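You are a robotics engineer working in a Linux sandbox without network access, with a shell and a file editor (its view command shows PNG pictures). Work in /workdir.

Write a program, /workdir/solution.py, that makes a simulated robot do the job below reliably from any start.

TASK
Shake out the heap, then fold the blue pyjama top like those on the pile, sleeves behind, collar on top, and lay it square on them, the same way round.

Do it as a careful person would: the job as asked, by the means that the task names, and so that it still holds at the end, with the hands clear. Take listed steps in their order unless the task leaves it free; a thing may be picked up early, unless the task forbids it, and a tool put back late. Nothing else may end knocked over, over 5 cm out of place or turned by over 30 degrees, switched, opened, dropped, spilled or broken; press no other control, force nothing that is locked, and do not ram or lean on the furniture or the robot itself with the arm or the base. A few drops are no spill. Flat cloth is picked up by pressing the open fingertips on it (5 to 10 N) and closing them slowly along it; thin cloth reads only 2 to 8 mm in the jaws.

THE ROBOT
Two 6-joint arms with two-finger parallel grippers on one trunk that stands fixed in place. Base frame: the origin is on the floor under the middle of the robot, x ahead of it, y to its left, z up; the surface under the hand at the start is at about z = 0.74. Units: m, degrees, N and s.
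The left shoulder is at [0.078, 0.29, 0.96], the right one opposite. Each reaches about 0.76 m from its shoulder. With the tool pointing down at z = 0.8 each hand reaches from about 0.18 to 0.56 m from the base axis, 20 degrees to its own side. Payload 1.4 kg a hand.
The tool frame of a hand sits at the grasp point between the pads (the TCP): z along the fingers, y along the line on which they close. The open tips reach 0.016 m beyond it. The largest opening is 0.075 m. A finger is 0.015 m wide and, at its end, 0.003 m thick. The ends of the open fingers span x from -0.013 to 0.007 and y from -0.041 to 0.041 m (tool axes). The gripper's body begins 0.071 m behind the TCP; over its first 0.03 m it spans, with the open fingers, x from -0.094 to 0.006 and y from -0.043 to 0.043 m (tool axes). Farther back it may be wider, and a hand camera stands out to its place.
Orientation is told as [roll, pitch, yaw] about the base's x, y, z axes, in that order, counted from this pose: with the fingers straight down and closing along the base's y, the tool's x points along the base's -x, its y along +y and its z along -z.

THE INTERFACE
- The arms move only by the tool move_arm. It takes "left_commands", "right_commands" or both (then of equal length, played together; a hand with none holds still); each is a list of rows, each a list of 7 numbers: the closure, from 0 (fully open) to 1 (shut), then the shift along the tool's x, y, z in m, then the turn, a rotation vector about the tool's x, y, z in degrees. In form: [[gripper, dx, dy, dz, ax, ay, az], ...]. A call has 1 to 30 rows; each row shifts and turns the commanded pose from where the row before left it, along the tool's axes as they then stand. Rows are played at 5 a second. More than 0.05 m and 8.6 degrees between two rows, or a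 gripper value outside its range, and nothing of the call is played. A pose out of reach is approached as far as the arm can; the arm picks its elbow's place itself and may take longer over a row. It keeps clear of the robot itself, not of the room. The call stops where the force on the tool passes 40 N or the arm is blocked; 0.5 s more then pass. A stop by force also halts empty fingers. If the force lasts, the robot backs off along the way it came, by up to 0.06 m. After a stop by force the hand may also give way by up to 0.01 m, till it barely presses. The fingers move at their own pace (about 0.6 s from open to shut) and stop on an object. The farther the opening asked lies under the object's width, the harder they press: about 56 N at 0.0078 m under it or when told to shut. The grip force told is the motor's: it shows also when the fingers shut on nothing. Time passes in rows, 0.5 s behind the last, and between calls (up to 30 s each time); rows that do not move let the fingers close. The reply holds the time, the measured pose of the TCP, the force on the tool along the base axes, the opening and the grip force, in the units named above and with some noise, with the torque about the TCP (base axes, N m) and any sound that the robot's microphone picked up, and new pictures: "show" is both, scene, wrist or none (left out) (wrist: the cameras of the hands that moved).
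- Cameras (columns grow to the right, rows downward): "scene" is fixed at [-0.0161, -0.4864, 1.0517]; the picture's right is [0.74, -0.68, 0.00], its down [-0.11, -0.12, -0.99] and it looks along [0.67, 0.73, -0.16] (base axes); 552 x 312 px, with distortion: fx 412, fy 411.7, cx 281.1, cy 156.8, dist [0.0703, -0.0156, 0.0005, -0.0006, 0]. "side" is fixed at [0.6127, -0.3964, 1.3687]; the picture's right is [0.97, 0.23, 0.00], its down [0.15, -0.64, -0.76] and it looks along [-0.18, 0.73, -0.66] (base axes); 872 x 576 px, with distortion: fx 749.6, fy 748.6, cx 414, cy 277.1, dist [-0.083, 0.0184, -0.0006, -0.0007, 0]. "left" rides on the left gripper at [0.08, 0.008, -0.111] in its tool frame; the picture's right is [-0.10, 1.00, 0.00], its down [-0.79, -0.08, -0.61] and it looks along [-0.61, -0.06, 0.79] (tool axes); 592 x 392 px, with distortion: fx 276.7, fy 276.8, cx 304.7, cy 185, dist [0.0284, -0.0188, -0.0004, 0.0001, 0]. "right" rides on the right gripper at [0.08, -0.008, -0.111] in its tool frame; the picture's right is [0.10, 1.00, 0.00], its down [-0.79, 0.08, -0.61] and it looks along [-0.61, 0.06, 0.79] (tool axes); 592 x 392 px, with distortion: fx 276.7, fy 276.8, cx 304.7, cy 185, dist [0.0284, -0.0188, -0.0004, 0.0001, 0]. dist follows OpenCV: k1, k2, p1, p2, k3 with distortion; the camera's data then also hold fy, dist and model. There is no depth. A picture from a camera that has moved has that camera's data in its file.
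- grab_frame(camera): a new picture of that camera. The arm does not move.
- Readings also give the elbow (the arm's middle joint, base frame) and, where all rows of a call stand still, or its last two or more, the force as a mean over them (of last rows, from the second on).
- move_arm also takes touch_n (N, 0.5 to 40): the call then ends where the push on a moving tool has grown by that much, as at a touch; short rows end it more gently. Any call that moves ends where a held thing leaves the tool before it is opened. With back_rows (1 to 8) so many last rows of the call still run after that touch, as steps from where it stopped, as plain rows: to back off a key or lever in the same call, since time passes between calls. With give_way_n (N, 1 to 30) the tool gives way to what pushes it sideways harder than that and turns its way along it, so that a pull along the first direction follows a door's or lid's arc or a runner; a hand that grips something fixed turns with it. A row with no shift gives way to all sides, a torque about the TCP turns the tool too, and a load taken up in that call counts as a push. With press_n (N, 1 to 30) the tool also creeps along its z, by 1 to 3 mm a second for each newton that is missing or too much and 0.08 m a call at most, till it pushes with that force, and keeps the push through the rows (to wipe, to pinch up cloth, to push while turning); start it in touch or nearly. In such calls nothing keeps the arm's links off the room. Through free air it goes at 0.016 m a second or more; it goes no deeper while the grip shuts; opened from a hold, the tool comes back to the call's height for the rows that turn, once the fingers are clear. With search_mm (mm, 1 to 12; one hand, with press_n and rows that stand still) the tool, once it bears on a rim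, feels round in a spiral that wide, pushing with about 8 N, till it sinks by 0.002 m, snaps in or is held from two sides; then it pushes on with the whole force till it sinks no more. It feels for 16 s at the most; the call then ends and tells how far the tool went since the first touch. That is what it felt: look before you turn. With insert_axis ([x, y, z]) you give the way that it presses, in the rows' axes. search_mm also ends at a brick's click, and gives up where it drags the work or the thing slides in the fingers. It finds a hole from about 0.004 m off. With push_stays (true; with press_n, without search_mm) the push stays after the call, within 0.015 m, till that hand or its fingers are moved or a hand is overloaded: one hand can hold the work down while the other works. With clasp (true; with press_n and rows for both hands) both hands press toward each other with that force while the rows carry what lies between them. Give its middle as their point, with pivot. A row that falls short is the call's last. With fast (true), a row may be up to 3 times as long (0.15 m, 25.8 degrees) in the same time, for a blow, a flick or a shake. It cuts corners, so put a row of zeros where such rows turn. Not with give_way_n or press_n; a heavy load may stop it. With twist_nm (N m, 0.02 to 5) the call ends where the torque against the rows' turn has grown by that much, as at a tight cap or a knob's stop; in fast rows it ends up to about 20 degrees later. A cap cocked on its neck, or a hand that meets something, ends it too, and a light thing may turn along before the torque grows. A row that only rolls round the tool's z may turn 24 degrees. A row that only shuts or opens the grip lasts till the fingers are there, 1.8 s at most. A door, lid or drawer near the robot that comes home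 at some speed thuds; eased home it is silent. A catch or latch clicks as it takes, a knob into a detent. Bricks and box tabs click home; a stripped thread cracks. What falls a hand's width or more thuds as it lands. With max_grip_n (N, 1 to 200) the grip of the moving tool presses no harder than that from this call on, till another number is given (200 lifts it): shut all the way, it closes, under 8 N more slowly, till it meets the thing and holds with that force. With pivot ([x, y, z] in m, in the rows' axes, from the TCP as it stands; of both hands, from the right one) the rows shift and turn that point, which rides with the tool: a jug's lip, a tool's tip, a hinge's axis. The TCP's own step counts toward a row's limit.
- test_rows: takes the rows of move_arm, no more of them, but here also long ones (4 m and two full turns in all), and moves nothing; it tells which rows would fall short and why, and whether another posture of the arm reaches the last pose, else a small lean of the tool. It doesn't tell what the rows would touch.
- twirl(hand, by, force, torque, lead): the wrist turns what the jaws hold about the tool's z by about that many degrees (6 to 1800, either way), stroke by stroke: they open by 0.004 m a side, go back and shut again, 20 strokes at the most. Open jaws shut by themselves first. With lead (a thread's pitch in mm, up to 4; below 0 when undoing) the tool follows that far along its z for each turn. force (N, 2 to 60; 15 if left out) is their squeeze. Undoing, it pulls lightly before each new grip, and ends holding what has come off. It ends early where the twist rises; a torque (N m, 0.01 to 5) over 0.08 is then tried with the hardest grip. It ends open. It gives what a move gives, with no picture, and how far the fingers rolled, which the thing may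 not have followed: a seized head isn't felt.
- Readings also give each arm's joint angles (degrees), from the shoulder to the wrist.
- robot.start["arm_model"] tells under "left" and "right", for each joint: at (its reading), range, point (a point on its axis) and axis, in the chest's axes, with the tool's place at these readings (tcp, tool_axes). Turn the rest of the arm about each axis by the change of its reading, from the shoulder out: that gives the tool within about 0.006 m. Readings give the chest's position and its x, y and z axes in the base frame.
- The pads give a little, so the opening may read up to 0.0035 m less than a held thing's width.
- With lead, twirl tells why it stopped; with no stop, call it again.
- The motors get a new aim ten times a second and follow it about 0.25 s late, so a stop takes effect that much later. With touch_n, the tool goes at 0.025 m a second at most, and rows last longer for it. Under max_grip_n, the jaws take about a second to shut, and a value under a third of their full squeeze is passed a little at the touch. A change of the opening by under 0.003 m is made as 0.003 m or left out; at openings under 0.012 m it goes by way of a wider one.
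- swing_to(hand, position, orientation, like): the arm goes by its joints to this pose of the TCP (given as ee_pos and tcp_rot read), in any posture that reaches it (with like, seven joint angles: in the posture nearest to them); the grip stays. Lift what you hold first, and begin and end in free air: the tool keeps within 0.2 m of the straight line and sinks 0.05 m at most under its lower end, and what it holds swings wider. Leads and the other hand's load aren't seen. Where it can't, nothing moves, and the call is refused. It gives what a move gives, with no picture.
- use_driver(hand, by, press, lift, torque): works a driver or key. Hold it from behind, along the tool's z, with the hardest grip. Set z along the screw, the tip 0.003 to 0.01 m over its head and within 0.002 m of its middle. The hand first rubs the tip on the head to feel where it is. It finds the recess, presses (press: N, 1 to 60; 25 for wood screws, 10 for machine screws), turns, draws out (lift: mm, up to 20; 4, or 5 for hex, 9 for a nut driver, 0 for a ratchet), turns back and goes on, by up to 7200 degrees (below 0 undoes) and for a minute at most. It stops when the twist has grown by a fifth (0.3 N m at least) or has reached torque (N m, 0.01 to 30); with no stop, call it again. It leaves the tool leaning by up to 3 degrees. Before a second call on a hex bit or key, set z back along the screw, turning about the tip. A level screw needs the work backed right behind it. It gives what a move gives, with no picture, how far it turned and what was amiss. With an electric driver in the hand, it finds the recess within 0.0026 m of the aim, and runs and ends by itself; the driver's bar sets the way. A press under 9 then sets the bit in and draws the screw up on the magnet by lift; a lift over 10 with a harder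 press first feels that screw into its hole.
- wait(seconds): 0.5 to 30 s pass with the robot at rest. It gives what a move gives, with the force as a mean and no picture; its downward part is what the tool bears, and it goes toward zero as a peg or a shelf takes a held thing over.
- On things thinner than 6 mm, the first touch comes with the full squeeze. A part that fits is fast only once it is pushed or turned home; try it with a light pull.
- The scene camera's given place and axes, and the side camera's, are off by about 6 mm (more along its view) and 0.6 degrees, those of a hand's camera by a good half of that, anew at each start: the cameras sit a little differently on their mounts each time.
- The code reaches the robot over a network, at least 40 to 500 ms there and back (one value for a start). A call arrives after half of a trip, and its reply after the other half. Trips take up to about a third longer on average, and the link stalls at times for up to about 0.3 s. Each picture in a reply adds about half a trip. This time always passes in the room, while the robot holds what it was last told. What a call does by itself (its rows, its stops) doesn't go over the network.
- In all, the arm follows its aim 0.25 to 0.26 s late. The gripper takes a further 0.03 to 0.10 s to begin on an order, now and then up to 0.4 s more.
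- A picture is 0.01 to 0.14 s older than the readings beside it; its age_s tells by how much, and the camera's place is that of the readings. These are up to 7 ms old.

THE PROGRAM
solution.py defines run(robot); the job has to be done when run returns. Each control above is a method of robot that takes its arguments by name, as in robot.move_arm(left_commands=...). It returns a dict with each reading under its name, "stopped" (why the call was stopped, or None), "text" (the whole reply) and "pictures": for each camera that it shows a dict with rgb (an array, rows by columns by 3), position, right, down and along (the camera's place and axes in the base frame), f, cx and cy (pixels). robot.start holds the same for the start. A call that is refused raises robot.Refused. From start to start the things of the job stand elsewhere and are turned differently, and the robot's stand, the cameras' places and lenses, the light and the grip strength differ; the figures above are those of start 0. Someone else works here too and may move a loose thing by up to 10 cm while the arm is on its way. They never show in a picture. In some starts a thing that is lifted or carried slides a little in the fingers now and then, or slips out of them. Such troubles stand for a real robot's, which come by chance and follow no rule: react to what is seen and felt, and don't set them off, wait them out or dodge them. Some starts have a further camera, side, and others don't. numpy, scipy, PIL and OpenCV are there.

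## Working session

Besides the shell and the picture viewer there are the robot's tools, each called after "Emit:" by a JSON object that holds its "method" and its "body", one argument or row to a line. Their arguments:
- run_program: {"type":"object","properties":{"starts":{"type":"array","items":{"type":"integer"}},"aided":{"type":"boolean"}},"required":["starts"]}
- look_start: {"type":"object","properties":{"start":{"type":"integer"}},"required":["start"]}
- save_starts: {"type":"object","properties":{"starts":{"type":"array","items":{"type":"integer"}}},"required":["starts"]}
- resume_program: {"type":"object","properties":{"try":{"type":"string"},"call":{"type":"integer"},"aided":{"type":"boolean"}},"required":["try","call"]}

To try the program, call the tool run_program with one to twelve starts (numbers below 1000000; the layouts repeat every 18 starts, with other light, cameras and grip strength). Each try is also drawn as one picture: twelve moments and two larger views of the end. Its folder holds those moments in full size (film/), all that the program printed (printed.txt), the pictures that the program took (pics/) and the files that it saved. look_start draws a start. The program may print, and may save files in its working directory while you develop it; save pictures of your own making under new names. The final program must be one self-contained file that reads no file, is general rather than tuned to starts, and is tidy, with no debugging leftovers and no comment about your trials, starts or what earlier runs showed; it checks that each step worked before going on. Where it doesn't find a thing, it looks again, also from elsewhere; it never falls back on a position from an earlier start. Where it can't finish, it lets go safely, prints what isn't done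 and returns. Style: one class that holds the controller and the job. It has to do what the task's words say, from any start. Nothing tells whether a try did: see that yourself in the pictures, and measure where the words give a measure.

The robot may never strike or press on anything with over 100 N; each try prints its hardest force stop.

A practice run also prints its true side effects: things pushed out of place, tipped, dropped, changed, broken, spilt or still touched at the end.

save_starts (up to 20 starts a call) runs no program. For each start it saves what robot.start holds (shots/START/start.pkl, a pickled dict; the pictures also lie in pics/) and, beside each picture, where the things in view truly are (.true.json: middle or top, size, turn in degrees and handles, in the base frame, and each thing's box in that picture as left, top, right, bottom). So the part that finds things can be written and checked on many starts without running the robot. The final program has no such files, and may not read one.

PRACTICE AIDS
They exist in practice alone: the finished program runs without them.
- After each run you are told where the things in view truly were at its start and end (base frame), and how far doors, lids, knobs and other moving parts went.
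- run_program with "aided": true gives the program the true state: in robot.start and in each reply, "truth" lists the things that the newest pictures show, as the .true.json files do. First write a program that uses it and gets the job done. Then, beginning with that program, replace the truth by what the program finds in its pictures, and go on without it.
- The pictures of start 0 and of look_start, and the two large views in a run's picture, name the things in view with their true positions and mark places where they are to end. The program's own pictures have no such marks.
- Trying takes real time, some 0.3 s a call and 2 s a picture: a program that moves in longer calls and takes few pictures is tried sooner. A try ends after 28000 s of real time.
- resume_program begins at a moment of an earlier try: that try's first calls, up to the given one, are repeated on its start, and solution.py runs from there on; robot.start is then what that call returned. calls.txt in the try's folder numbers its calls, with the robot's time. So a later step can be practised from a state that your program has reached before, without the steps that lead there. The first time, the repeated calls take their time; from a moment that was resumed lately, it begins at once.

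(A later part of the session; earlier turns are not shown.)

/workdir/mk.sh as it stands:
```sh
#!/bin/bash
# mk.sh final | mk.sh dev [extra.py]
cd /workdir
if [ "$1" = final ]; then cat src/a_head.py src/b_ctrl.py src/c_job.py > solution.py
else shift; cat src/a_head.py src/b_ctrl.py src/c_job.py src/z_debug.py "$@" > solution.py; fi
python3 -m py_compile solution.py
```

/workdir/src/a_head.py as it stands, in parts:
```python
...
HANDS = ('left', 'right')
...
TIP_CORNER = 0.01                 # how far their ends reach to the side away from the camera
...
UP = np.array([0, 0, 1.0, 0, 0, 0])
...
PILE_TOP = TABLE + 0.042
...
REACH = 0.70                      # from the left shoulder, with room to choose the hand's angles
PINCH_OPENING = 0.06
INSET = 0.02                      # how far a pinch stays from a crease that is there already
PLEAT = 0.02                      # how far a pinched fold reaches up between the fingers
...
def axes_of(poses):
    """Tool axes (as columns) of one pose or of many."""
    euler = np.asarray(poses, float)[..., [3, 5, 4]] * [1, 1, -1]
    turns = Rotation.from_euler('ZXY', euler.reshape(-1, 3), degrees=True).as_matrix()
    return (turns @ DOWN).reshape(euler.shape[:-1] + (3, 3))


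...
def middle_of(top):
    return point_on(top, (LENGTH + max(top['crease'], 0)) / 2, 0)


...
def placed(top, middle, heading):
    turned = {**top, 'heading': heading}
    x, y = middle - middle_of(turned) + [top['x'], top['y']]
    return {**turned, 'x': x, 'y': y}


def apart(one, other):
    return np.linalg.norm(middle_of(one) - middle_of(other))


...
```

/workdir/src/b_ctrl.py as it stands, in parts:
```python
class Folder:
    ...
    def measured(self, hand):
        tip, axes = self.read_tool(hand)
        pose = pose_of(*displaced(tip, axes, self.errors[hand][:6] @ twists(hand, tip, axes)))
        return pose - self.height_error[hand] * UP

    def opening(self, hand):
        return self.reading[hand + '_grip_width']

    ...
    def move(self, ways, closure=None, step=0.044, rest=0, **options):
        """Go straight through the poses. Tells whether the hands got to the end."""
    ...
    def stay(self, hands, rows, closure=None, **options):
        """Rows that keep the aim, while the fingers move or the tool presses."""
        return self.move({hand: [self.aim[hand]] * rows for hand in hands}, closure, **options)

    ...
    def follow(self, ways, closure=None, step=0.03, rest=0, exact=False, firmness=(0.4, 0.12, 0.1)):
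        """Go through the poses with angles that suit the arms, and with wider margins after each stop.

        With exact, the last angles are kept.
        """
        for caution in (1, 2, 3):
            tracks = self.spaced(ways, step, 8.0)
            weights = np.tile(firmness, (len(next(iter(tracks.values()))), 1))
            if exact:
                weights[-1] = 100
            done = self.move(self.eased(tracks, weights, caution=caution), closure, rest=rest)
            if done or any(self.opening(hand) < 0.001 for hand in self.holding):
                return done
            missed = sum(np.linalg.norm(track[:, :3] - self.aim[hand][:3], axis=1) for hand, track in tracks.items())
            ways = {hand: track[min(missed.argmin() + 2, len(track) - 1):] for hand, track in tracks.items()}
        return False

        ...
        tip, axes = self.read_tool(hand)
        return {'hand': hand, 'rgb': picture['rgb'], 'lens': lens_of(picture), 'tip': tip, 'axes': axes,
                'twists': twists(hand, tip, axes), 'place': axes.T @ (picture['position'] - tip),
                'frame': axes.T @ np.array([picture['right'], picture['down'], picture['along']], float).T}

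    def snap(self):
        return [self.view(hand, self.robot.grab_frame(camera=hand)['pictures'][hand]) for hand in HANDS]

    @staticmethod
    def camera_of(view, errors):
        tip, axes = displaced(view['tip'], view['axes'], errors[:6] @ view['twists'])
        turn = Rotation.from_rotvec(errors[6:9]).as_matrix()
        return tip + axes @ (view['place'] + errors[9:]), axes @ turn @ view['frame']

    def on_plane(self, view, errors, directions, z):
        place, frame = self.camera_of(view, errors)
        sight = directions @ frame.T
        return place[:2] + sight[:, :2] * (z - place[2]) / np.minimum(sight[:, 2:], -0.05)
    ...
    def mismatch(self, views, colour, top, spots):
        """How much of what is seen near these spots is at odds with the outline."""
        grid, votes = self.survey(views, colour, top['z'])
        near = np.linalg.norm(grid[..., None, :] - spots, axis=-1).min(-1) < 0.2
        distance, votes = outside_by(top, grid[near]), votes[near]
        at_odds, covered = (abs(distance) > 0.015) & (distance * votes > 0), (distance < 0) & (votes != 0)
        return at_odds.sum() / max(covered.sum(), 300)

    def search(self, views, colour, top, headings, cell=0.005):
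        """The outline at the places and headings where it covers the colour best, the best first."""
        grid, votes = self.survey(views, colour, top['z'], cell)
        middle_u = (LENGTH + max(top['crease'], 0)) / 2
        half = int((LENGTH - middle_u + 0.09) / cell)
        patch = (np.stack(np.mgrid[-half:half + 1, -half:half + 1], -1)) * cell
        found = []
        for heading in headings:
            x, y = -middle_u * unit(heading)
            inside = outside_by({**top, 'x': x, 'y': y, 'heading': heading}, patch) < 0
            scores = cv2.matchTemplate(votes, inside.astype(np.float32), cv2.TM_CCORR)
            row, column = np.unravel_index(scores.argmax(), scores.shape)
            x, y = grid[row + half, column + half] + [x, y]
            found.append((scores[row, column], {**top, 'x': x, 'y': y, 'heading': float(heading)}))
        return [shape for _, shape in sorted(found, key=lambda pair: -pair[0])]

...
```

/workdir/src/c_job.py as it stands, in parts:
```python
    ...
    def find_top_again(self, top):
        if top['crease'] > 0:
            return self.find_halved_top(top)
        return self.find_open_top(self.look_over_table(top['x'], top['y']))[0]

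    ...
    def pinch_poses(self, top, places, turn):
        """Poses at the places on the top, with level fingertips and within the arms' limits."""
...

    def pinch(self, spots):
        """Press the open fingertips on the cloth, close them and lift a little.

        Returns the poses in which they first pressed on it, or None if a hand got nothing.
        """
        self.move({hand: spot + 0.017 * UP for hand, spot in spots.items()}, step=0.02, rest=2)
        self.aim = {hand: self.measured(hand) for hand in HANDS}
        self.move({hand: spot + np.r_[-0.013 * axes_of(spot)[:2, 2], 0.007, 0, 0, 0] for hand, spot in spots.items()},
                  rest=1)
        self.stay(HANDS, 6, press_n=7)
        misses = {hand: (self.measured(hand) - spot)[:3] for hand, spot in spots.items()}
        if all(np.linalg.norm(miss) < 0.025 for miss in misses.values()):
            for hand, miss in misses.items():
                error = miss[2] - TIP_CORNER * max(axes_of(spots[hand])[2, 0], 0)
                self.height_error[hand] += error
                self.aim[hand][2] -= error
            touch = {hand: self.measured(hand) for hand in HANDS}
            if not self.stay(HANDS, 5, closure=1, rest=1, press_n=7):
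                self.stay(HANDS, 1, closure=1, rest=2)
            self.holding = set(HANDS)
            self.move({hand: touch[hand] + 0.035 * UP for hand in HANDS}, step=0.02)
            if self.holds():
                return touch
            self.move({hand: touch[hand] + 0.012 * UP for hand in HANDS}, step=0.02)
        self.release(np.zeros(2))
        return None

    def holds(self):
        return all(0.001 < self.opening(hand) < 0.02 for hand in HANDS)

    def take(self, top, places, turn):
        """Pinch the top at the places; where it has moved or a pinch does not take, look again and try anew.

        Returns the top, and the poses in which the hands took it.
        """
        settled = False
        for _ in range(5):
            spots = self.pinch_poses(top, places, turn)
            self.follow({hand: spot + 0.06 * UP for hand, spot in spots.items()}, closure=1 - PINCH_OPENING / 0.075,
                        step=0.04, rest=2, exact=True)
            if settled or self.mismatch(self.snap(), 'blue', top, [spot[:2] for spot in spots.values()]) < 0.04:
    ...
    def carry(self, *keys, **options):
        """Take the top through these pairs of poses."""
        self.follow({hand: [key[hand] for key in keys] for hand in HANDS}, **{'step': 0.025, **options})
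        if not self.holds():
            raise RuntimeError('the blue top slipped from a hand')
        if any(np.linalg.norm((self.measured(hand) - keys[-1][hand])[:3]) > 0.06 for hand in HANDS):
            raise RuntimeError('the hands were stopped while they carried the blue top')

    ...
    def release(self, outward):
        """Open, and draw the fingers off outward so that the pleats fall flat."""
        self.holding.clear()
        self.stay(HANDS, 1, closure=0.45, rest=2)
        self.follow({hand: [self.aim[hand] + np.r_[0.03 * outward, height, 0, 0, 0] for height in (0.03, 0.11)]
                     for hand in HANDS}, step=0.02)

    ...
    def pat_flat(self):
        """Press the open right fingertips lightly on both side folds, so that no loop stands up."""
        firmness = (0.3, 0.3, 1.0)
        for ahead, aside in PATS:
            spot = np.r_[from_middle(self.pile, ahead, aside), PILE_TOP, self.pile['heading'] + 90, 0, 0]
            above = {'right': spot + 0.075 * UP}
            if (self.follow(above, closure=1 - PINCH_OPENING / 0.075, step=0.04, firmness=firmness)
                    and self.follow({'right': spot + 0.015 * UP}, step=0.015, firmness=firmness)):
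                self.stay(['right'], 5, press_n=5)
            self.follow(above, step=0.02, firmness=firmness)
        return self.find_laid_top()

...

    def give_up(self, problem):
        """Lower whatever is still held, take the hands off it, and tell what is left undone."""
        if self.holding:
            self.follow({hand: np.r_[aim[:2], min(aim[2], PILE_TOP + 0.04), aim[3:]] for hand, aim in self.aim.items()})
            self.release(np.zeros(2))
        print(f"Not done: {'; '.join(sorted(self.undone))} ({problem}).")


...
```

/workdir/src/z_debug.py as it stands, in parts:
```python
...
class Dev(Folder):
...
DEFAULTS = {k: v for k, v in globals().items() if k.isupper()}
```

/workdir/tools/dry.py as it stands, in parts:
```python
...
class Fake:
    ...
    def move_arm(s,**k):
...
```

```bash
cd /workdir && cat src/z_debug.py && echo ------- && cat src/x_faults.py && echo ------- && cat tools/dryall.sh && ls tools
```

```text
# ================= DEV ONLY =================
import pickle, time, sys
np.set_printoptions(precision=3, suppress=True, linewidth=200)
def brief(t):
    return ' '.join(f"{k}={t[k]:.3f}" for k in t if k not in ('errors', 'edges') and t[k] not in (1.0, -1.0, 0.0))
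class Dev(Folder):
    def __init__(s, robot):
        super().__init__(robot); s.log = []; s.n = 0; s.truth = robot.start.get('truth'); s.dry = type(robot).__name__ == 'Fake'
    def who(s):
        f = sys._getframe(2); out = []
        while f and len(out) < 4:
            if f.f_code.co_name not in ('move', 'follow', 'stay', 'look_from', 'run', 'do_job', 'main', '<module>') and f.f_code.co_filename == __file__: out.append(f.f_code.co_name)
            f = f.f_back
        return out
    def shot(s, tag, cams=('side',)):
        if s.dry: return
        for c in cams:
            try: r = s.robot.grab_frame(camera=c)
            except s.robot.Refused: continue
            if r.get('truth'): s.truth = r['truth']
            if c in r['pictures']: cv2.imwrite(f'v_{s.n:03d}_{tag}_{c}.jpg', r['pictures'][c]['rgb'][:, :, ::-1])
    def thing(s, n):
        return next((t for t in s.truth or [] if n in t['name']), None)
    def tell(s, tag, cams=('side', 'scene')):
        s.n += 1; s.shot(tag, cams)
        if s.dry: return
        T = s.thing('blue')
        if T: print('  TELL', s.n, tag, T.get('own_corners'), 'neck', T.get('neck'), 'top', T.get('top_z'), 'corners', T.get('corners'))
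        for c in ('green', 'red'):
            T = s.thing(c)
            if T: print('     ', c, T['centre'], T['yaw'] + 90)
    def move(s, ways, closure=None, step=0.044, rest=0, **o):
        tr = s.spaced(ways, step, 8.5); st = s.strain(tr, 1); who = s.who(); s.n += 1
        ok = super().move(ways, closure, step, rest, **o)
        out = f"#{s.n} {s.reading['time_s']:.0f}s {who[0][:8] if who else ''} n{len(st)}"
        if st.max() > 14: out += f" STRAIN {st.max():.0f}@{np.unravel_index(st.argmax(), st.shape)}".replace('np.int64', '')
        for h in ways:
            m = s.measured(h); out += f" |{h[0]} {m[:3]} {m[3:].round()} e{((m - s.aim[h])[:3] * 1000).round()} F{s.reading[h + '_wrist_force'][2]:.0f} w{s.opening(h) * 1000:.1f}"
            if 'press_n' in o: out += f" T{axes_of(m)[:, 0] @ s.reading[h + '_wrist_torque']:.2f}"
        if not ok: out += f" STOP {s.reading.get('stopped')} {[(k, s.reading[k]) for k in s.reading if 'reach' in k]}"
        print(out)
        if who and (who[0] == 'carry' and 'fold_sides_onto_pile' in who or who[0] == 'shake_and_fold_across' or (who[0] == 'pinch' and s.holding)):
            s.shot(who[0][:5], ('side', 'scene'))
            T = s.thing('blue')
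            if T and who[0] == 'carry': print('      hem', T.get('own_corners', [])[:2], 'slv', T.get('own_corners', [])[2:], 'neck', T.get('neck'))
        if who and who[0] == 'pinch' and 'fold_sides_onto_pile' in who and ('press_n' in o and closure is None or s.holding): s.shot('grip', ('left', 'right'))
        return ok
    def snap(s):
        if s.dry: return [{'hand': h} for h in HANDS]
        V = super().snap(); s.log.append(('views', s.n, V, s.errors))
        for v in V: cv2.imwrite(f"v_{s.n:03d}_look_{v['hand']}.jpg", v['rgb'][:, :, ::-1])
        return V
    def mismatch(s, views, colour, top, spots):
        if s.dry: return 0
        m = super().mismatch(views, colour, top, spots); print(f'   mismatch {colour} {m:.3f}'); return m
    def slide_pile(s, goal):
        s.pushed = 1; print('  SLIDE', middle_of(s.pile), round(s.pile['heading']), '->', middle_of(goal), round(goal['heading'])); super().slide_pile(goal)
    def find_laid_top(s):
        t = super().find_laid_top(); s.tell('back' if getattr(s, 'laid', 0) else 'laid'); s.laid = 1; return t
    def lies_neatly(s, top):
        if s.dry: return True
        ok = super().lies_neatly(top); print('  NEAT', ok, (np.percentile(cloth_coordinates(s.pile, top['edges']), (1, 99), axis=1) - [[s.pile['crease'], -HALF_WIDTH], [LENGTH, HALF_WIDTH]]).ravel(), round(top['heading'] - s.pile['heading'], 1), s.height_error); return ok
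    def find_pile(s, middle, heading, views=()):
        s.want = placed(folded(), middle, heading); return super().find_pile(middle, heading, views)
    def find_halved_top(s, expected):
        s.want = expected; return super().find_halved_top(expected)
    def locate(s, views, colour, top, spread, turn, calibrate=False):
        if s.dry: return s.robot.locate(s, colour, s.want if colour == 'green' or 0.744 < top['z'] < 0.77 else top, calibrate)
        t = super().locate(views, colour, top, spread, turn, calibrate); s.log.append(('locate', s.n, colour, dict(t), top))
        print('  SEE', colour, brief(t), 'mid', middle_of(t), *([np.degrees(v[:6]).round(1) for v in t['errors'].values()] if calibrate and 'errors' in t else []))
        if s.truth is not None:
            s.shot('see'); T = s.thing(colour)
            if T: print('  TRUE', *(f'{k}={T[k]}' for k in ('centre', 'yaw', 'neck') if k in T), T.get('own_corners', '')[:2], 'neck seen', point_on(t, 0.434, 0))
        return t
def run(robot):
    b = Dev(robot); t = time.time(); out = sys.stdout
    if not b.dry: sys.stdout = open('log.txt', 'w', buffering=1)
    V = globals().get('VAR', {}).get(tuple(robot.start['left_ee_pos']), {}); print('VARIANT', V); globals().update({**DEFAULTS, **V})
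    try: b.do_job()
    except (RuntimeError, robot.Refused) as problem: print('Not done:', problem); print('Not done:', problem, sorted(b.undone), file=out); b.give_up(problem)
    finally:
        sys.stdout = out
        b.shot('end', ('side', 'scene')); pickle.dump(b.log, open('log.pkl', 'wb')); print('real', round(time.time() - t))
DEFAULTS = {k: v for k, v in globals().items() if k.isupper()}
-------

# ---- fault injection (dev only): stale estimates, a pinch that misses, a hand that loses the cloth
FAULT = None
VAR = {(0.2958, 0.1576, 0.9969): {'FAULT': ('open', 0.0, 0.08, 0)},
       (0.3498, 0.1862, 0.9524): {'FAULT': ('open', -0.05, -0.03, 8)},
       (0.3412, 0.1995, 0.9525): {'FAULT': ('open', 0.025, 0.0, 0)},
       (0.2697, 0.0555, 0.9867): {'FAULT': ('halved', -0.06, 0.03, 0)},
       (0.2656, 0.0635, 1.0063): {'FAULT': ('halved', 0.0, 0.025, 0)},
       (0.3522, 0.18, 0.9523): {'FAULT': ('halved', -0.025, 0.0, 0)},
       (0.3014, 0.1485, 1.0104): {'FAULT': ('miss', 0)},
       (0.3143, 0.112, 0.9527): {'FAULT': ('miss', 1)},
       (0.3016, 0.1469, 0.9815): {'FAULT': ('slip', 1)},
       (0.2947, 0.1576, 0.9915): {'FAULT': ('slip', 7)},
       (0.3106, 0.1378, 1.0223): {'FAULT': ('pile', 0.0, 0.06)},
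       (0.2573, 0.0948, 1.0026): {'FAULT': ('pile', 0.05, -0.05)}}
DEFAULTS['FAULT'] = None
_take, _pinch, _carry, _bring, _holds = Dev.take, Dev.pinch, Dev.carry, Dev.bring_pile_in_reach, Dev.holds
def take(s, top, places, turn):
    if FAULT and FAULT[0] == ('halved' if top['crease'] > 0 else 'open'):
        top = placed(top, middle_of(top) + FAULT[1:3], top['heading'] + FAULT[3]); print('FAULT stale', FAULT)
    return _take(s, top, places, turn)
def pinch(s, spots):
    s.pinches = getattr(s, 'pinches', -1) + 1
    s.spoil = bool(FAULT and FAULT[0] == 'miss' and s.pinches == FAULT[1])
    return _pinch(s, spots)
def holds(s):
    if getattr(s, 'spoil', False):
        s.spoil = False; print('FAULT miss'); return False
    return _holds(s)
def carry(s, *keys, **o):
    s.carries = getattr(s, 'carries', -1) + 1
    if FAULT and FAULT[0] == 'slip' and s.carries == FAULT[1]:
        print('FAULT slip'); z = [0] * 6
        s.reading = s.robot.move_arm(left_commands=[[0.3] + z] * 5 + [[1] + z] * 5)
    return _carry(s, *keys, **o)
def bring(s):
    if FAULT and FAULT[0] == 'pile':
        s.pile = placed(s.pile, middle_of(s.pile) + FAULT[1:3], s.pile['heading']); print('FAULT pile', FAULT)
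    return _bring(s)
Dev.take, Dev.pinch, Dev.carry, Dev.bring_pile_in_reach, Dev.holds = take, pinch, carry, bring, holds
-------
#!/bin/bash
cd /workdir; (OMP_NUM_THREADS=1 python3 tools/dry.py $(seq 1 9) > tmp/dry1.txt 2>&1 & OMP_NUM_THREADS=1 python3 tools/dry.py $(seq 10 18) > tmp/dry2.txt 2>&1; wait); cat tmp/dry1.txt tmp/dry2.txt > tmp/dry.txt
python3 - <<'E'
import re
for blk in open('/workdir/tmp/dry.txt').read().split('=====')[1:]:
    L=[l for l in blk.split('\n') if '|l' in l and '|r' in l]; k=max(i for i,l in enumerate(L) if ' pinch n6' in l); A=lambda l:[list(map(float,m.split())) for m in re.findall(r'\] \[([^]]*)\] e',l)]
    print(blk.split()[0].ljust(3),'yaw %3.0f %3.0f'%tuple(a[0] for a in A(L[k])),' | '.join(' '.join('%3.0f/%3.0f'%tuple(a[1:]) for a in A(l)) for l in [L[k]]+L[k+3:k+9]),*re.findall(r'(\w+) n\d+ STRAIN (\S+ \S+)',blk),*re.findall(r'Not done.*|Error.*',blk),re.findall(r'WALLS.*\[(.*)\]',blk))
E
ang.py
col.py
corn.py
corn2.py
cross.py
dry.py
dryall.sh
feasA.py
fin.py
fov.py
fwd.py
gaps.py
geo.py
grip.py
half.py
hang.py
hover.py
hovfit.py
inboard.py
miss.py
mkstate.py
mont.py
neck.py
obl.py
piles.py
pilesh.py
pnp.py
pp.py
probe.py
reach.py
rel.py
relays.py
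seq.py
seq2.py
skew.py
state.py
tab.py
templ.py
thr.py
top.py
tvis.py
var.py
vm.sh
zoom.py
```

```bash
cd /workdir && cat tools/hovfit.py; grep -il "pinch" runs/03[0-3]_start*/log.txt | head -3; for f in runs/031_start*/log.txt; do echo $f; grep -i "pinch\|mismatch" $f | head -8; done | head -70
```

```text
import sys,re,glob,pickle,numpy as np,time
sys.path.insert(0,'/workdir'); from solution import *
class R: start=pickle.load(open('/workdir/shots/1/start.pkl','rb'))
out={0:[],1:[]}; SH=[(0,0),(0.02,0),(-0.02,0),(0,0.02),(0,-0.02),(0.07,0),(0,0.07),(-0.07,-0.07)]
for run in [r for g in sys.argv[1].split(',') for r in sorted(glob.glob('/workdir/runs/'+g))]:
    L=pickle.load(open(run+'/log.pkl','rb')); T=open(run+'/log.txt').read().split('\n')
    ns=[int(T[i-1].split()[0][1:]) for i,l in enumerate(T) if 'mismatch' in l]
    for k,n in enumerate(ns[:2]):
        i=[i for i,e in enumerate(L) if e[0]=='views' and e[1]==n][0]; top=[e[3] for e in L[:i] if e[0]=='locate' and e[2]=='blue'][-1]
        f=Folder(R); f.errors=L[i][3]; row=[]
        for s in SH:
            t=placed(top,middle_of(top)+s,top['heading']); g=f.fit(L[i][2],'blue',t,{})
            row.append([1000*apart(g,t),g['heading']-t['heading'],g['agrees'],g['seen']])
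        out[k].append(row); print(run[-12:],k,'  '.join('%3.0f %4.1f %.2f'%tuple(r[:3]) for r in row),'seen %.2f'%row[0][3])
runs/030_start120/log.txt
runs/030_start121/log.txt
runs/030_start124/log.txt
runs/031_start160/log.txt
   mismatch blue 0.001
#5 36s pinch n3 |l [0.395 0.117 0.762] [89. -8.  0.] e[2. 3. 2.] F2 w60.1 |r [ 0.401 -0.169  0.762] [91. -1. -1.] e[ 3. -4.  2.] F2 w60.1
#6 37s pinch n1 |l [0.393 0.115 0.75 ] [89. -8. -0.] e[-0. -1. -0.] F2 w60.1 |r [ 0.398 -0.167  0.75 ] [91. -0.  0.] e[ 0. -1.  0.] F2 w60.1
#7 39s pinch n6 |l [0.394 0.11  0.742] [ 89. -10.  -0.] e[0. 0. 3.] F12 w59.8 T0.15 |r [ 0.398 -0.168  0.747] [91. -1.  0.] e[0. 0. 3.] F10 w60.1 T0.08
#8 43s pinch n5 |l [0.396 0.105 0.745] [ 89. -11.  -1.] e[0. 0. 3.] F8 w3.6 T-0.00 |r [ 0.398 -0.169  0.743] [91. -1. -0.] e[0. 0. 3.] F10 w3.9 T0.01
#9 44s pinch n2 |l [0.394 0.114 0.775] [ 90. -11.  -1.] e[-1.  4. -4.] F-2 w3.6 |r [ 0.401 -0.165  0.775] [91. -0. -1.] e[ 3.  3. -3.] F-1 w3.9
   mismatch blue 0.017
#27 104s pinch n3 |l [0.477 0.142 0.768] [-78.  35.  -0.] e[ 4. -1.  6.] F2 w60.1 |r [ 0.492 -0.008  0.769] [-77.  -1.   0.] e[-5.  2.  7.] F2 w60.1
runs/031_start163/log.txt
   mismatch blue 0.000
#5 33s pinch n3 |l [0.403 0.127 0.76 ] [91. -6. -1.] e[5. 2. 0.] F1 w60.3 |r [ 0.413 -0.156  0.762] [92. -0. -0.] e[ 4. -2.  2.] F1 w59.9
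#6 34s pinch n1 |l [0.398 0.128 0.75 ] [91. -7.  0.] e[-1.  0. -0.] F1 w60.3 |r [ 0.41  -0.155  0.75 ] [92. -0. -0.] e[ 0. -0. -0.] F1 w59.9
#7 36s pinch n6 |l [0.399 0.122 0.741] [91. -8.  0.] e[0. 0. 3.] F10 w60.2 T0.15 |r [ 0.409 -0.157  0.739] [92. -1.  0.] e[0. 0. 3.] F11 w59.8 T0.10
#8 43s pinch n5 |l [0.401 0.119 0.744] [91. -9. -0.] e[0. 0. 3.] F9 w4.3 T-0.04 |r [ 0.412 -0.157  0.744] [93. -1. -0.] e[0. 0. 3.] F8 w4.7 T0.00
#9 44s pinch n2 |l [0.4   0.127 0.776] [91. -9. -1.] e[ 1.  4. -4.] F-1 w4.3 |r [ 0.41  -0.153  0.772] [93. -0. -1.] e[ 1.  4. -6.] F-2 w4.6
   mismatch blue 0.000
#26 96s pinch n3 |l [0.495 0.136 0.767] [-78.  35.  -0.] e[ 2. -1.  5.] F2 w60.0 |r [ 0.512 -0.012  0.765] [-82.  -1.   0.] e[-3.  1.  3.] F2 w60.0
runs/031_start164/log.txt
   mismatch blue 0.014
#5 44s pinch n3 |l [0.458 0.157 0.761] [89. 14.  0.] e[-2.  2.  1.] F2 w60.1 |r [ 0.455 -0.128  0.76 ] [89. -1. -1.] e[ 0. -3.  0.] F1 w59.4
#6 46s pinch n1 |l [0.459 0.153 0.75 ] [89. 14.  0.] e[-1.  1.  0.] F1 w60.1 |r [ 0.453 -0.126  0.75 ] [89. -0.  0.] e[-2. -0.  0.] F1 w59.4
#7 48s pinch n6 |l [0.46  0.154 0.743] [89. 14.  0.] e[0. 0. 3.] F12 w60.1 T0.12 |r [ 0.454 -0.126  0.745] [89. -0.  0.] e[0. 0. 3.] F11 w59.4 T0.01
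#8 56s pinch n5 |l [0.461 0.153 0.744] [89. 14. -0.] e[0. 0. 3.] F8 w4.6 T-0.04 |r [ 0.454 -0.126  0.744] [89. -0. -0.] e[0. 0. 3.] F9 w3.6 T0.03
#9 57s pinch n2 |l [0.462 0.154 0.774] [89. 14. -0.] e[ 2. -0. -4.] F-1 w4.6 |r [ 0.456 -0.124  0.772] [89.  0. -0.] e[ 2.  3. -6.] F-2 w3.6
   mismatch blue 0.002
#26 128s pinch n3 |l [0.496 0.142 0.768] [-76.  34.   0.] e[5. 2. 6.] F1 w60.1 |r [ 0.514 -0.014  0.767] [-77. -16.  -0.] e[-3. -4.  5.] F1 w60.1
runs/031_start165/log.txt
   mismatch blue 0.004
#5 37s pinch n3 |l [0.429 0.177 0.761] [87. 14. -0.] e[4. 2. 1.] F1 w59.8 |r [ 0.415 -0.107  0.763] [88. -1. -0.] e[ 3. -3.  3.] F1 w60.5
#6 39s pinch n1 |l [0.424 0.172 0.75 ] [87. 14.  0.] e[-1.  0. -0.] F1 w59.8 |r [ 0.412 -0.106  0.749] [87. -0.  0.] e[ 0. -1. -1.] F1 w60.5
#7 41s pinch n6 |l [0.425 0.174 0.744] [88. 14. -0.] e[0. 0. 3.] F12 w59.8 T0.10 |r [ 0.412 -0.106  0.738] [87. -0.  0.] e[0. 0. 3.] F12 w60.5 T0.13
#8 53s pinch n5 |l [0.425 0.174 0.743] [88. 14. -0.] e[0. 0. 3.] F9 w4.3 T0.04 |r [ 0.413 -0.106  0.744] [87. -1. -0.] e[0. 0. 3.] F9 w4.0 T0.03
#9 54s pinch n2 |l [0.426 0.172 0.774] [88. 14. -0.] e[ 1. -2. -4.] F-2 w4.0 |r [ 0.411 -0.103  0.772] [87.  0. -0.] e[-0.  3. -6.] F-2 w4.0
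   mismatch blue 0.010
#26 117s pinch n3 |l [0.496 0.135 0.766] [-81.  34.   0.] e[2. 1. 4.] F2 w60.1 |r [ 0.512 -0.025  0.768] [-81.  -0.  -0.] e[ 4. -1.  6.] F1 w60.1
runs/031_start168/log.txt
   mismatch blue 0.006
#5 35s pinch n3 |l [0.409 0.228 0.761] [93. 14. -0.] e[2. 0. 1.] F2 w59.8 |r [ 0.427 -0.054  0.763] [93. -1. -1.] e[ 6. -2.  3.] F1 w59.5
#6 36s pinch n1 |l [0.407 0.224 0.75 ] [93. 14.  0.] e[-0.  0. -0.] F2 w59.8 |r [ 0.421 -0.052  0.75 ] [93. -0.  0.] e[-0.  0.  0.] F2 w59.5
#7 38s pinch n6 |l [0.408 0.225 0.746] [93. 14. -0.] e[0. 0. 3.] F9 w59.8 T0.21 |r [ 0.421 -0.054  0.744] [93. -1. -0.] e[0. 0. 3.] F12 w59.5 T0.20
#8 50s pinch n5 |l [0.409 0.224 0.743] [93. 14. -0.] e[0. 0. 3.] F10 w4.6 T0.03 |r [ 0.422 -0.054  0.743] [93. -1. -0.] e[0. 0. 3.] F9 w4.6 T-0.02
#9 52s pinch n2 |l [0.409 0.225 0.776] [93. 14. -1.] e[ 1.  0. -2.] F-2 w4.6 |r [ 0.421 -0.051  0.771] [94. -0. -0.] e[-0.  3. -7.] F-1 w4.6
   mismatch blue 0.002
#26 109s pinch n3 |l [0.502 0.14  0.768] [-81.  34.   0.] e[5. 4. 6.] F2 w60.2 |r [ 0.509 -0.023  0.763] [-80.  -0.  -0.] e[-3. -1.  1.] F1 w59.8
runs/031_start170/log.txt
   mismatch blue 0.011
#5 37s pinch n3 |l [0.46  0.163 0.76 ] [91. 14.  0.] e[-0.  2.  0.] F2 w59.9 |r [ 0.467 -0.123  0.761] [91. -1. -1.] e[ 4. -4.  1.] F1 w59.6
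#6 38s pinch n1 |l [0.459 0.158 0.75 ] [91. 14.  0.] e[-1. -0. -0.] F2 w59.9 |r [ 0.463 -0.12   0.75 ] [91. -0.  0.] e[ 1. -1. -0.] F2 w59.6
#7 40s pinch n6 |l [0.46  0.16  0.739] [91. 14.  0.] e[0. 0. 3.] F12 w59.9 T0.22 |r [ 0.463 -0.12   0.746] [90. -0.  0.] e[0. 0. 3.] F10 w59.6 T0.09
#8 49s pinch n5 |l [0.464 0.159 0.743] [91. 14. -1.] e[0. 0. 3.] F9 w3.7 T0.01 |r [ 0.464 -0.121  0.743] [90. -1. -0.] e[0. 0. 3.] F9 w4.4 T0.07
#9 50s pinch n2 |l [0.457 0.161 0.773] [91. 14.  0.] e[-4.  1. -5.] F-2 w3.7 |r [ 0.464 -0.117  0.772] [90. -0. -0.] e[ 1.  3. -6.] F-2 w4.4
   mismatch blue 0.000
#26 104s pinch n3 |l [0.497 0.141 0.768] [-77.  34.   0.] e[ 4. -0.  6.] F2 w59.9 |r [ 0.526 -0.016  0.765] [-79. -16.   0.] e[ 7. -4.  3.] F2 w59.9
runs/031_start172/log.txt
   mismatch blue 0.005
#5 37s pinch n3 |l [0.425 0.165 0.76 ] [92. 13.  0.] e[3. 0. 0.] F1 w59.8 |r [ 0.436 -0.119  0.761] [92. -1. -0.] e[ 3. -4.  1.] F2 w60.5
#6 38s pinch n1 |l [0.422 0.163 0.75 ] [92. 13.  0.] e[0. 1. 0.] F2 w59.8 |r [ 0.431 -0.116  0.749] [92.  0.  0.] e[-1. -1. -1.] F1 w60.5
#7 40s pinch n6 |l [0.422 0.166 0.739] [93. 13.  0.] e[0. 0. 3.] F12 w59.8 T0.14 |r [ 0.432 -0.115  0.744] [93.  0. -0.] e[0. 0. 3.] F10 w60.2 T-0.03
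#8 48s pinch n5 |l [0.424 0.165 0.744] [93. 13. -0.] e[0. 0. 3.] F9 w4.9 T-0.02 |r [ 0.433 -0.117  0.744] [93. -0. -0.] e[0. 0. 3.] F8 w4.6 T-0.07
#9 49s pinch n2 |l [0.423 0.166 0.773] [93. 13. -1.] e[ 0.  0. -5.] F-2 w4.6 |r [ 0.433 -0.113  0.771] [93.  0. -1.] e[ 1.  2. -7.] F-2 w4.6
   mismatch blue 0.005
#26 101s pinch n3 |l [0.495 0.142 0.768] [-76.  34.   0.] e[3. 0. 6.] F2 w59.8 |r [ 0.515 -0.012  0.767] [-77. -19.   0.] e[-4. -3.  5.] F2 w60.2
runs/031_start173/log.txt
   mismatch blue 0.007
#5 38s pinch n3 |l [0.482 0.183 0.761] [93. 14.  1.] e[-0. -1.  1.] F2 w59.9 |r [ 0.502 -0.101  0.763] [93. -1. -1.] e[ 4. -5.  3.] F1 w60.1
#6 39s pinch n1 |l [0.482 0.182 0.75 ] [93. 14.  0.] e[ 0.  1. -0.] F1 w59.9 |r [ 0.497 -0.098  0.749] [94. -0. -0.] e[ 0. -2. -1.] F0 w60.1
#7 41s pinch n6 |l [0.483 0.185 0.736] [94. 14. -0.] e[0. 0. 3.] F11 w59.9 T0.00 |r [ 0.497 -0.098  0.746] [94. -1. -0.] e[0. 0. 3.] F8 w60.1 T-0.11
#8 53s pinch n5 |l [0.486 0.184 0.744] [94. 14. -1.] e[0. 0. 3.] F9 w4.7 T-0.09 |r [ 0.499 -0.099  0.744] [94. -1. -1.] e[0. 0. 3.] F9 w4.3 T0.01
#9 54s pinch n2 |l [0.48  0.187 0.775] [94. 14. -0.] e[-2.  2. -3.] F-2 w4.5 |r [ 0.497 -0.094  0.771] [94. -0. -0.] e[-0.  4. -7.] F-1 w4.1
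```

```bash
cd /workdir && mkdir -p old11 && cp src/*.py old11/ && python3 - <<'E'
import re
def sub(path, old, new):
    s = open(path).read(); assert s.count(old) == 1, (path, s.count(old), old); open(path, 'w').write(s.replace(old, new))
b, c, a, z = 'src/b_ctrl.py', 'src/c_job.py', 'src/a_head.py', 'src/z_debug.py'
s = open(b).read(); i, j = s.index('    def mismatch('), s.index('    def search('); open(b, 'w').write(s[:i] + s[j:])
sub(a, "PINCH_OPENING = 0.06\n", "PINCH_CLOSURE = 0.2               # the fingers are 0.06 m apart before a pinch\n")
s = open(c).read(); i, j = s.index('    def pinch(self, spots):'), s.index('    @staticmethod\n    def spanned')
new = '''    def pinch(self, spots):
        """Press the open fingertips on the cloth, close them, lift a little and note which hands hold it.

        Returns the poses in which they first pressed on it.
        """
        self.move({hand: spot + 0.017 * UP for hand, spot in spots.items()}, PINCH_CLOSURE, step=0.02, rest=2)
        self.aim.update({hand: self.measured(hand) for hand in spots})
        self.move({hand: spot + np.r_[-0.013 * axes_of(spot)[:2, 2], 0.007, 0, 0, 0] for hand, spot in spots.items()},
                  rest=1)
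        self.stay(spots, 6, press_n=7)
        misses = {hand: (self.measured(hand) - spot)[:3] for hand, spot in spots.items()}
        if any(np.linalg.norm(miss) > 0.025 for miss in misses.values()):
            return {}
        for hand, miss in misses.items():
            error = miss[2] - TIP_CORNER * max(axes_of(spots[hand])[2, 0], 0)
            self.height_error[hand] += error
            self.aim[hand][2] -= error
        touch = {hand: self.measured(hand) for hand in spots}
        if not self.stay(spots, 5, closure=1, rest=1, press_n=7):
            self.stay(spots, 1, closure=1, rest=2)
        self.holding.update(spots)
        self.move({hand: pose + 0.035 * UP for hand, pose in touch.items()}, step=0.02)
        self.holding = {hand for hand in self.holding if self.holds(hand)}
        return touch

    def holds(self, hand):
        return 0.001 < self.opening(hand) < 0.02

    def still_lies(self, top):
        """Whether the hand cameras show the top where it was found."""
        now = self.fit(self.snap(), 'blue', top, {})
        return now['agrees'] > 0.5 and apart(now, top) < 0.015

    def take(self, top, places, turn):
        """Pinch the top at the places; where it has moved or a pinch does not take, try anew.

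        Returns the top, and the poses in which the hands took it.
        """
        settled = False
        for _ in range(5):
            spots = self.pinch_poses(top, places, turn)
            self.follow({hand: spot + 0.06 * UP for hand, spot in spots.items()}, PINCH_CLOSURE,
                        step=0.04, rest=2, exact=True)
            if settled or self.still_lies(top):
                touch = self.pinch(spots)
                for _ in range(2):
                    if len(self.holding) == 1:
                        touch.update(self.pinch({hand: spots[hand] for hand in HANDS if hand not in self.holding}))
                if len(self.holding) == 2:
                    return top, touch
                self.put_down(top['z'] + 0.012)
            before, top = top, self.find_top_again(top)
            settled = apart(top, before) < 0.015
        raise RuntimeError('the blue top could not be pinched')

'''
open(c, 'w').write(s[:i] + new + s[j:])
sub(c, "        if not self.holds():\n", "        if not all(self.holds(hand) for hand in HANDS):\n")
sub(c, "self.follow(above, closure=1 - PINCH_OPENING / 0.075, step=0.04, firmness=firmness)", "self.follow(above, PINCH_CLOSURE, step=0.04, firmness=firmness)")
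sub(c, '''                     for hand in HANDS}, step=0.02)

    # ------------------------------------------------------------ sliding''', '''                     for hand in HANDS}, step=0.02)

    def put_down(self, height):
        """Lower whatever is still held to that height, and take the hands off it."""
        if self.holding:
            self.follow({hand: np.r_[aim[:2], min(aim[2], height), aim[3:]]
                         for hand, aim in self.aim.items() if hand in self.holding})
        self.release(np.zeros(2))

    # ------------------------------------------------------------ sliding''')
s = open(c).read(); i, j = s.index('    def give_up('), s.index('        print(f"Not done')
open(c, 'w').write(s[:i] + '''    def give_up(self, problem):
        if self.holding:
            self.put_down(PILE_TOP + 0.04)
''' + s[j:])
sub(b, "            if done or any(self.opening(hand) < 0.001 for hand in self.holding):", "            if done or not all(self.holds(hand) for hand in self.holding):")
sub(z, '''    def mismatch(s, views, colour, top, spots):
        if s.dry: return 0
        m = super().mismatch(views, colour, top, spots); print(f'   mismatch {colour} {m:.3f}'); return m
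''', '''    def still_lies(s, top):
        if s.dry: return True
        fit, got = s.fit, []
        s.fit = lambda *a: got.append(fit(*a)) or got[-1]
        ok = super().still_lies(top); del s.fit
        print(f"   still_lies {ok} apart {1000 * apart(got[0], top):.0f} turn {got[0]['heading'] - top['heading']:.1f} agrees {got[0]['agrees']:.2f}"); return ok
''')
E
grep -n "PINCH_OPENING\|mismatch\|survey" src/[abcz]*.py; ./mk.sh dev && time bash tools/dryall.sh
```

```text
src/b_ctrl.py:182:    def survey(self, views, colour, z, cell=0.005):
src/b_ctrl.py:199:        grid, votes = self.survey(views, colour, top['z'], cell)
1   yaw -78 -78  35/  0  -0/  0 |  28/  3   4/ 41 |  26/-31   8/ 36 |  20/-50   0/ 13 |  23/-60   3/ 16 |  20/-52   0/  7 |  20/-51  -0/  5 ['0.027 0.089 0.126']
2   yaw -78 -78  35/  0  -0/  0 |  28/  5   2/ 28 |  25/-33  10/ 50 |  20/-50  -0/ 13 |  23/-60   8/ 19 |  20/-52   0/  8 |  20/-51   6/ -3 ['0.028 0.114 0.097']
3   yaw -78 -78  35/  0   0/  0 |  26/  6   3/ 39 |  22/-31  15/ 30 |  20/-50   0/ 13 |  25/-57   4/ 15 |  20/-51   0/  7 |  20/-51  -0/  5 ['0.031 0.139 0.098']
4   yaw -78 -78  35/  0  -0/  0 |  28/  5   2/ 28 |  31/-37   9/ 49 |  20/-51   0/ 13 |  23/-63   6/ 17 |  20/-52   0/  7 |  20/-51   4/  8 ['0.028 0.076 0.06 ']
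5   yaw -78 -78  35/  0  -0/ -0 |  28/  5   2/ 28 |  23/-37   8/ 42 |  20/-50   0/ 13 |  23/-59   5/ 17 |  20/-52   0/  7 |  20/-51  -0/  5 ['0.029 0.079 0.123']
6   yaw -78 -78  35/  0  -0/  0 |  28/  5   4/ 38 |  19/-38   9/ 32 |  20/-50   0/ 13 |  20/-58   5/ 17 |  20/-51   0/  7 |  17/-49  -0/  5 ['0.029 0.176 0.061']
7   yaw -78 -78  35/  0  -0/ -0 |  27/  6   3/ 35 |  18/-39  10/ 33 |  20/-50   0/ 13 |  21/-56   6/ 20 |  20/-51   0/  8 |  19/-50  -0/  5 ['0.031 0.129 0.094']
8   yaw -78 -78  35/  0  -0/  0 |  28/  5   2/ 28 |  20/-38  10/ 36 |  20/-50   0/ 13 |  21/-58   6/ 15 |  20/-51   0/  7 |  20/-51  -0/  5 ['0.066 0.125 0.091']
9   yaw -78 -78  35/  0  -0/  0 |  28/  5   2/ 28 |  27/-22  13/ 46 |  20/-50  -0/ 13 |  23/-61   9/ 19 |  20/-52   0/  8 |  20/-51  -0/  5 ['0.057 0.129 0.121']
10  yaw -78 -78  35/  0  -0/ -0 |  28/  5   2/ 28 |  23/-35   8/ 42 |  20/-50   0/ 12 |  22/-60   5/ 16 |  20/-52   0/  7 |  20/-51  -0/  5 ['0.036 0.132 0.114']
11  yaw -78 -78  35/  0  -0/ -0 |  28/  5   2/ 28 |  34/-39  12/ 57 |  21/-54   5/  8 |  24/-66  12/ 13 |  20/-53   4/ 12 |  20/-51   4/ 15 ['0.046 0.14  0.095']
12  yaw -78 -78  35/ -0  -0/  0 |  29/  4   4/ 36 |  21/-42   8/ 35 |  20/-50   0/ 13 |  24/-58   3/ 14 |  20/-51   0/  7 |  20/-51  -0/  5 ['0.029 0.111 0.028']
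13  yaw -78 -78  35/  0   0/  0 |  28/  5   2/ 28 |  20/-41   9/ 46 |  20/-51   1/ 12 |  19/-56  12/ 12 |  20/-51   1/  7 |  20/-51  -0/  5 ['0.055 0.146 0.085']
14  yaw -78 -78  35/  0  -0/  0 |  28/  5   2/ 28 |  32/-31  10/ 50 |  20/-52  -0/ 12 |  24/-64   7/ 17 |  20/-53   0/  8 |  20/-51   1/  5 ['0.028 0.033 0.116']
15  yaw -78 -78  35/  0  -0/  0 |  28/  5   2/ 28 |  20/-39  10/ 49 |  20/-50   0/ 12 |  25/-57  10/  8 |  20/-51   0/  6 |  20/-50   1/  4 ['0.029 0.168 0.129']
16  yaw -78 -78  35/ -0  -0/  0 |  28/  4   4/ 38 |  21/-42   8/ 33 |  20/-50   0/ 13 |  23/-59   3/ 16 |  20/-52   0/  7 |  20/-51  -0/  5 ['0.029 0.072 0.051']
17  yaw -78 -78  35/  0  -0/  0 |  28/  5   2/ 28 |  44/-37   9/ 44 |  23/-56   4/ -8 |  25/-69   8/-15 |  20/-54   0/  1 |  20/-52  -0/  2 ['0.028 0.211 0.063']
18  yaw -78 -78  35/  0  -0/  0 |  28/  5   2/ 28 |  21/-35   9/ 47 |  20/-50   0/ 13 |  22/-57   8/ 17 |  20/-51   0/  8 |  20/-51  -0/  5 ['0.084 0.188 0.026']
real	0m26.445s
user	0m49.464s
sys	0m0.218s
```

```bash
cd /workdir && cat > src/x_faults.py <<'E'

# ---- fault injection (dev only): stale estimates, a pinch that misses, a hand that loses the cloth
FAULT = None
VAR = {(0.2958, 0.1576, 0.9969): {'FAULT': ('air', 0, ['left'])},
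       (0.3498, 0.1862, 0.9524): {'FAULT': ('air', 0, ['right'])},
       (0.3412, 0.1995, 0.9525): {'FAULT': ('open', 0.025, 0.0, 0)},
       (0.2697, 0.0555, 0.9867): {'FAULT': ('air', 1, ['left'])},
       (0.2656, 0.0635, 1.0063): {'FAULT': ('air', 1, ['right'])},
       (0.3522, 0.18, 0.9523): {'FAULT': ('halved', -0.025, 0.0, 0)},
       (0.3014, 0.1485, 1.0104): {'FAULT': ('drop', 0, ['left'])},
       (0.3143, 0.112, 0.9527): {'FAULT': ('drop', 0, ['right'])},
       (0.3016, 0.1469, 0.9815): {'FAULT': ('drop', 1, ['left'])},
       (0.2947, 0.1576, 0.9915): {'FAULT': ('drop', 1, ['right'])},
       (0.3106, 0.1378, 1.0223): {'FAULT': ('air', 0, ['left', 'right'])},
       (0.2573, 0.0948, 1.0026): {'FAULT': ('air', 1, ['left', 'right'])}}
DEFAULTS['FAULT'] = None
_take, _stay, _holds = Dev.take, Dev.stay, Dev.holds
def take(s, top, places, turn):
    if FAULT and FAULT[0] == ('halved' if top['crease'] > 0 else 'open'):
        top = placed(top, middle_of(top) + FAULT[1:3], top['heading'] + FAULT[3]); print('FAULT stale', FAULT)
    s.armed = FAULT[0] if FAULT and FAULT[0] in ('air', 'drop') and FAULT[1] == (top['crease'] > 0) else None
    return _take(s, top, places, turn)
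def stay(s, hands, rows, closure=None, **o):
    if getattr(s, 'armed', None) == 'air' and closure == 1 and 'press_n' in o:
        s.armed = None; print('FAULT air', FAULT)
        s.move({h: s.aim[h] + 0.015 * UP for h in FAULT[2]}, rest=1); _stay(s, FAULT[2], 1, closure=1, rest=3)
        s.move({h: s.aim[h] - 0.01 * UP for h in FAULT[2]}, rest=1)
    return _stay(s, hands, rows, closure, **o)
def holds(s, hand):
    if getattr(s, 'armed', None) == 'drop':
        s.armed = None; print('FAULT drop', FAULT); z = [0] * 6
        s.reading = s.robot.move_arm(**{h + '_commands': [[0.3] + z] * 8 + [[1] + z] * 5 for h in FAULT[2]})
    return _holds(s, hand)
Dev.take, Dev.stay, Dev.holds = take, stay, holds
E
./mk.sh dev src/x_faults.py
```

```text
(no output)
```

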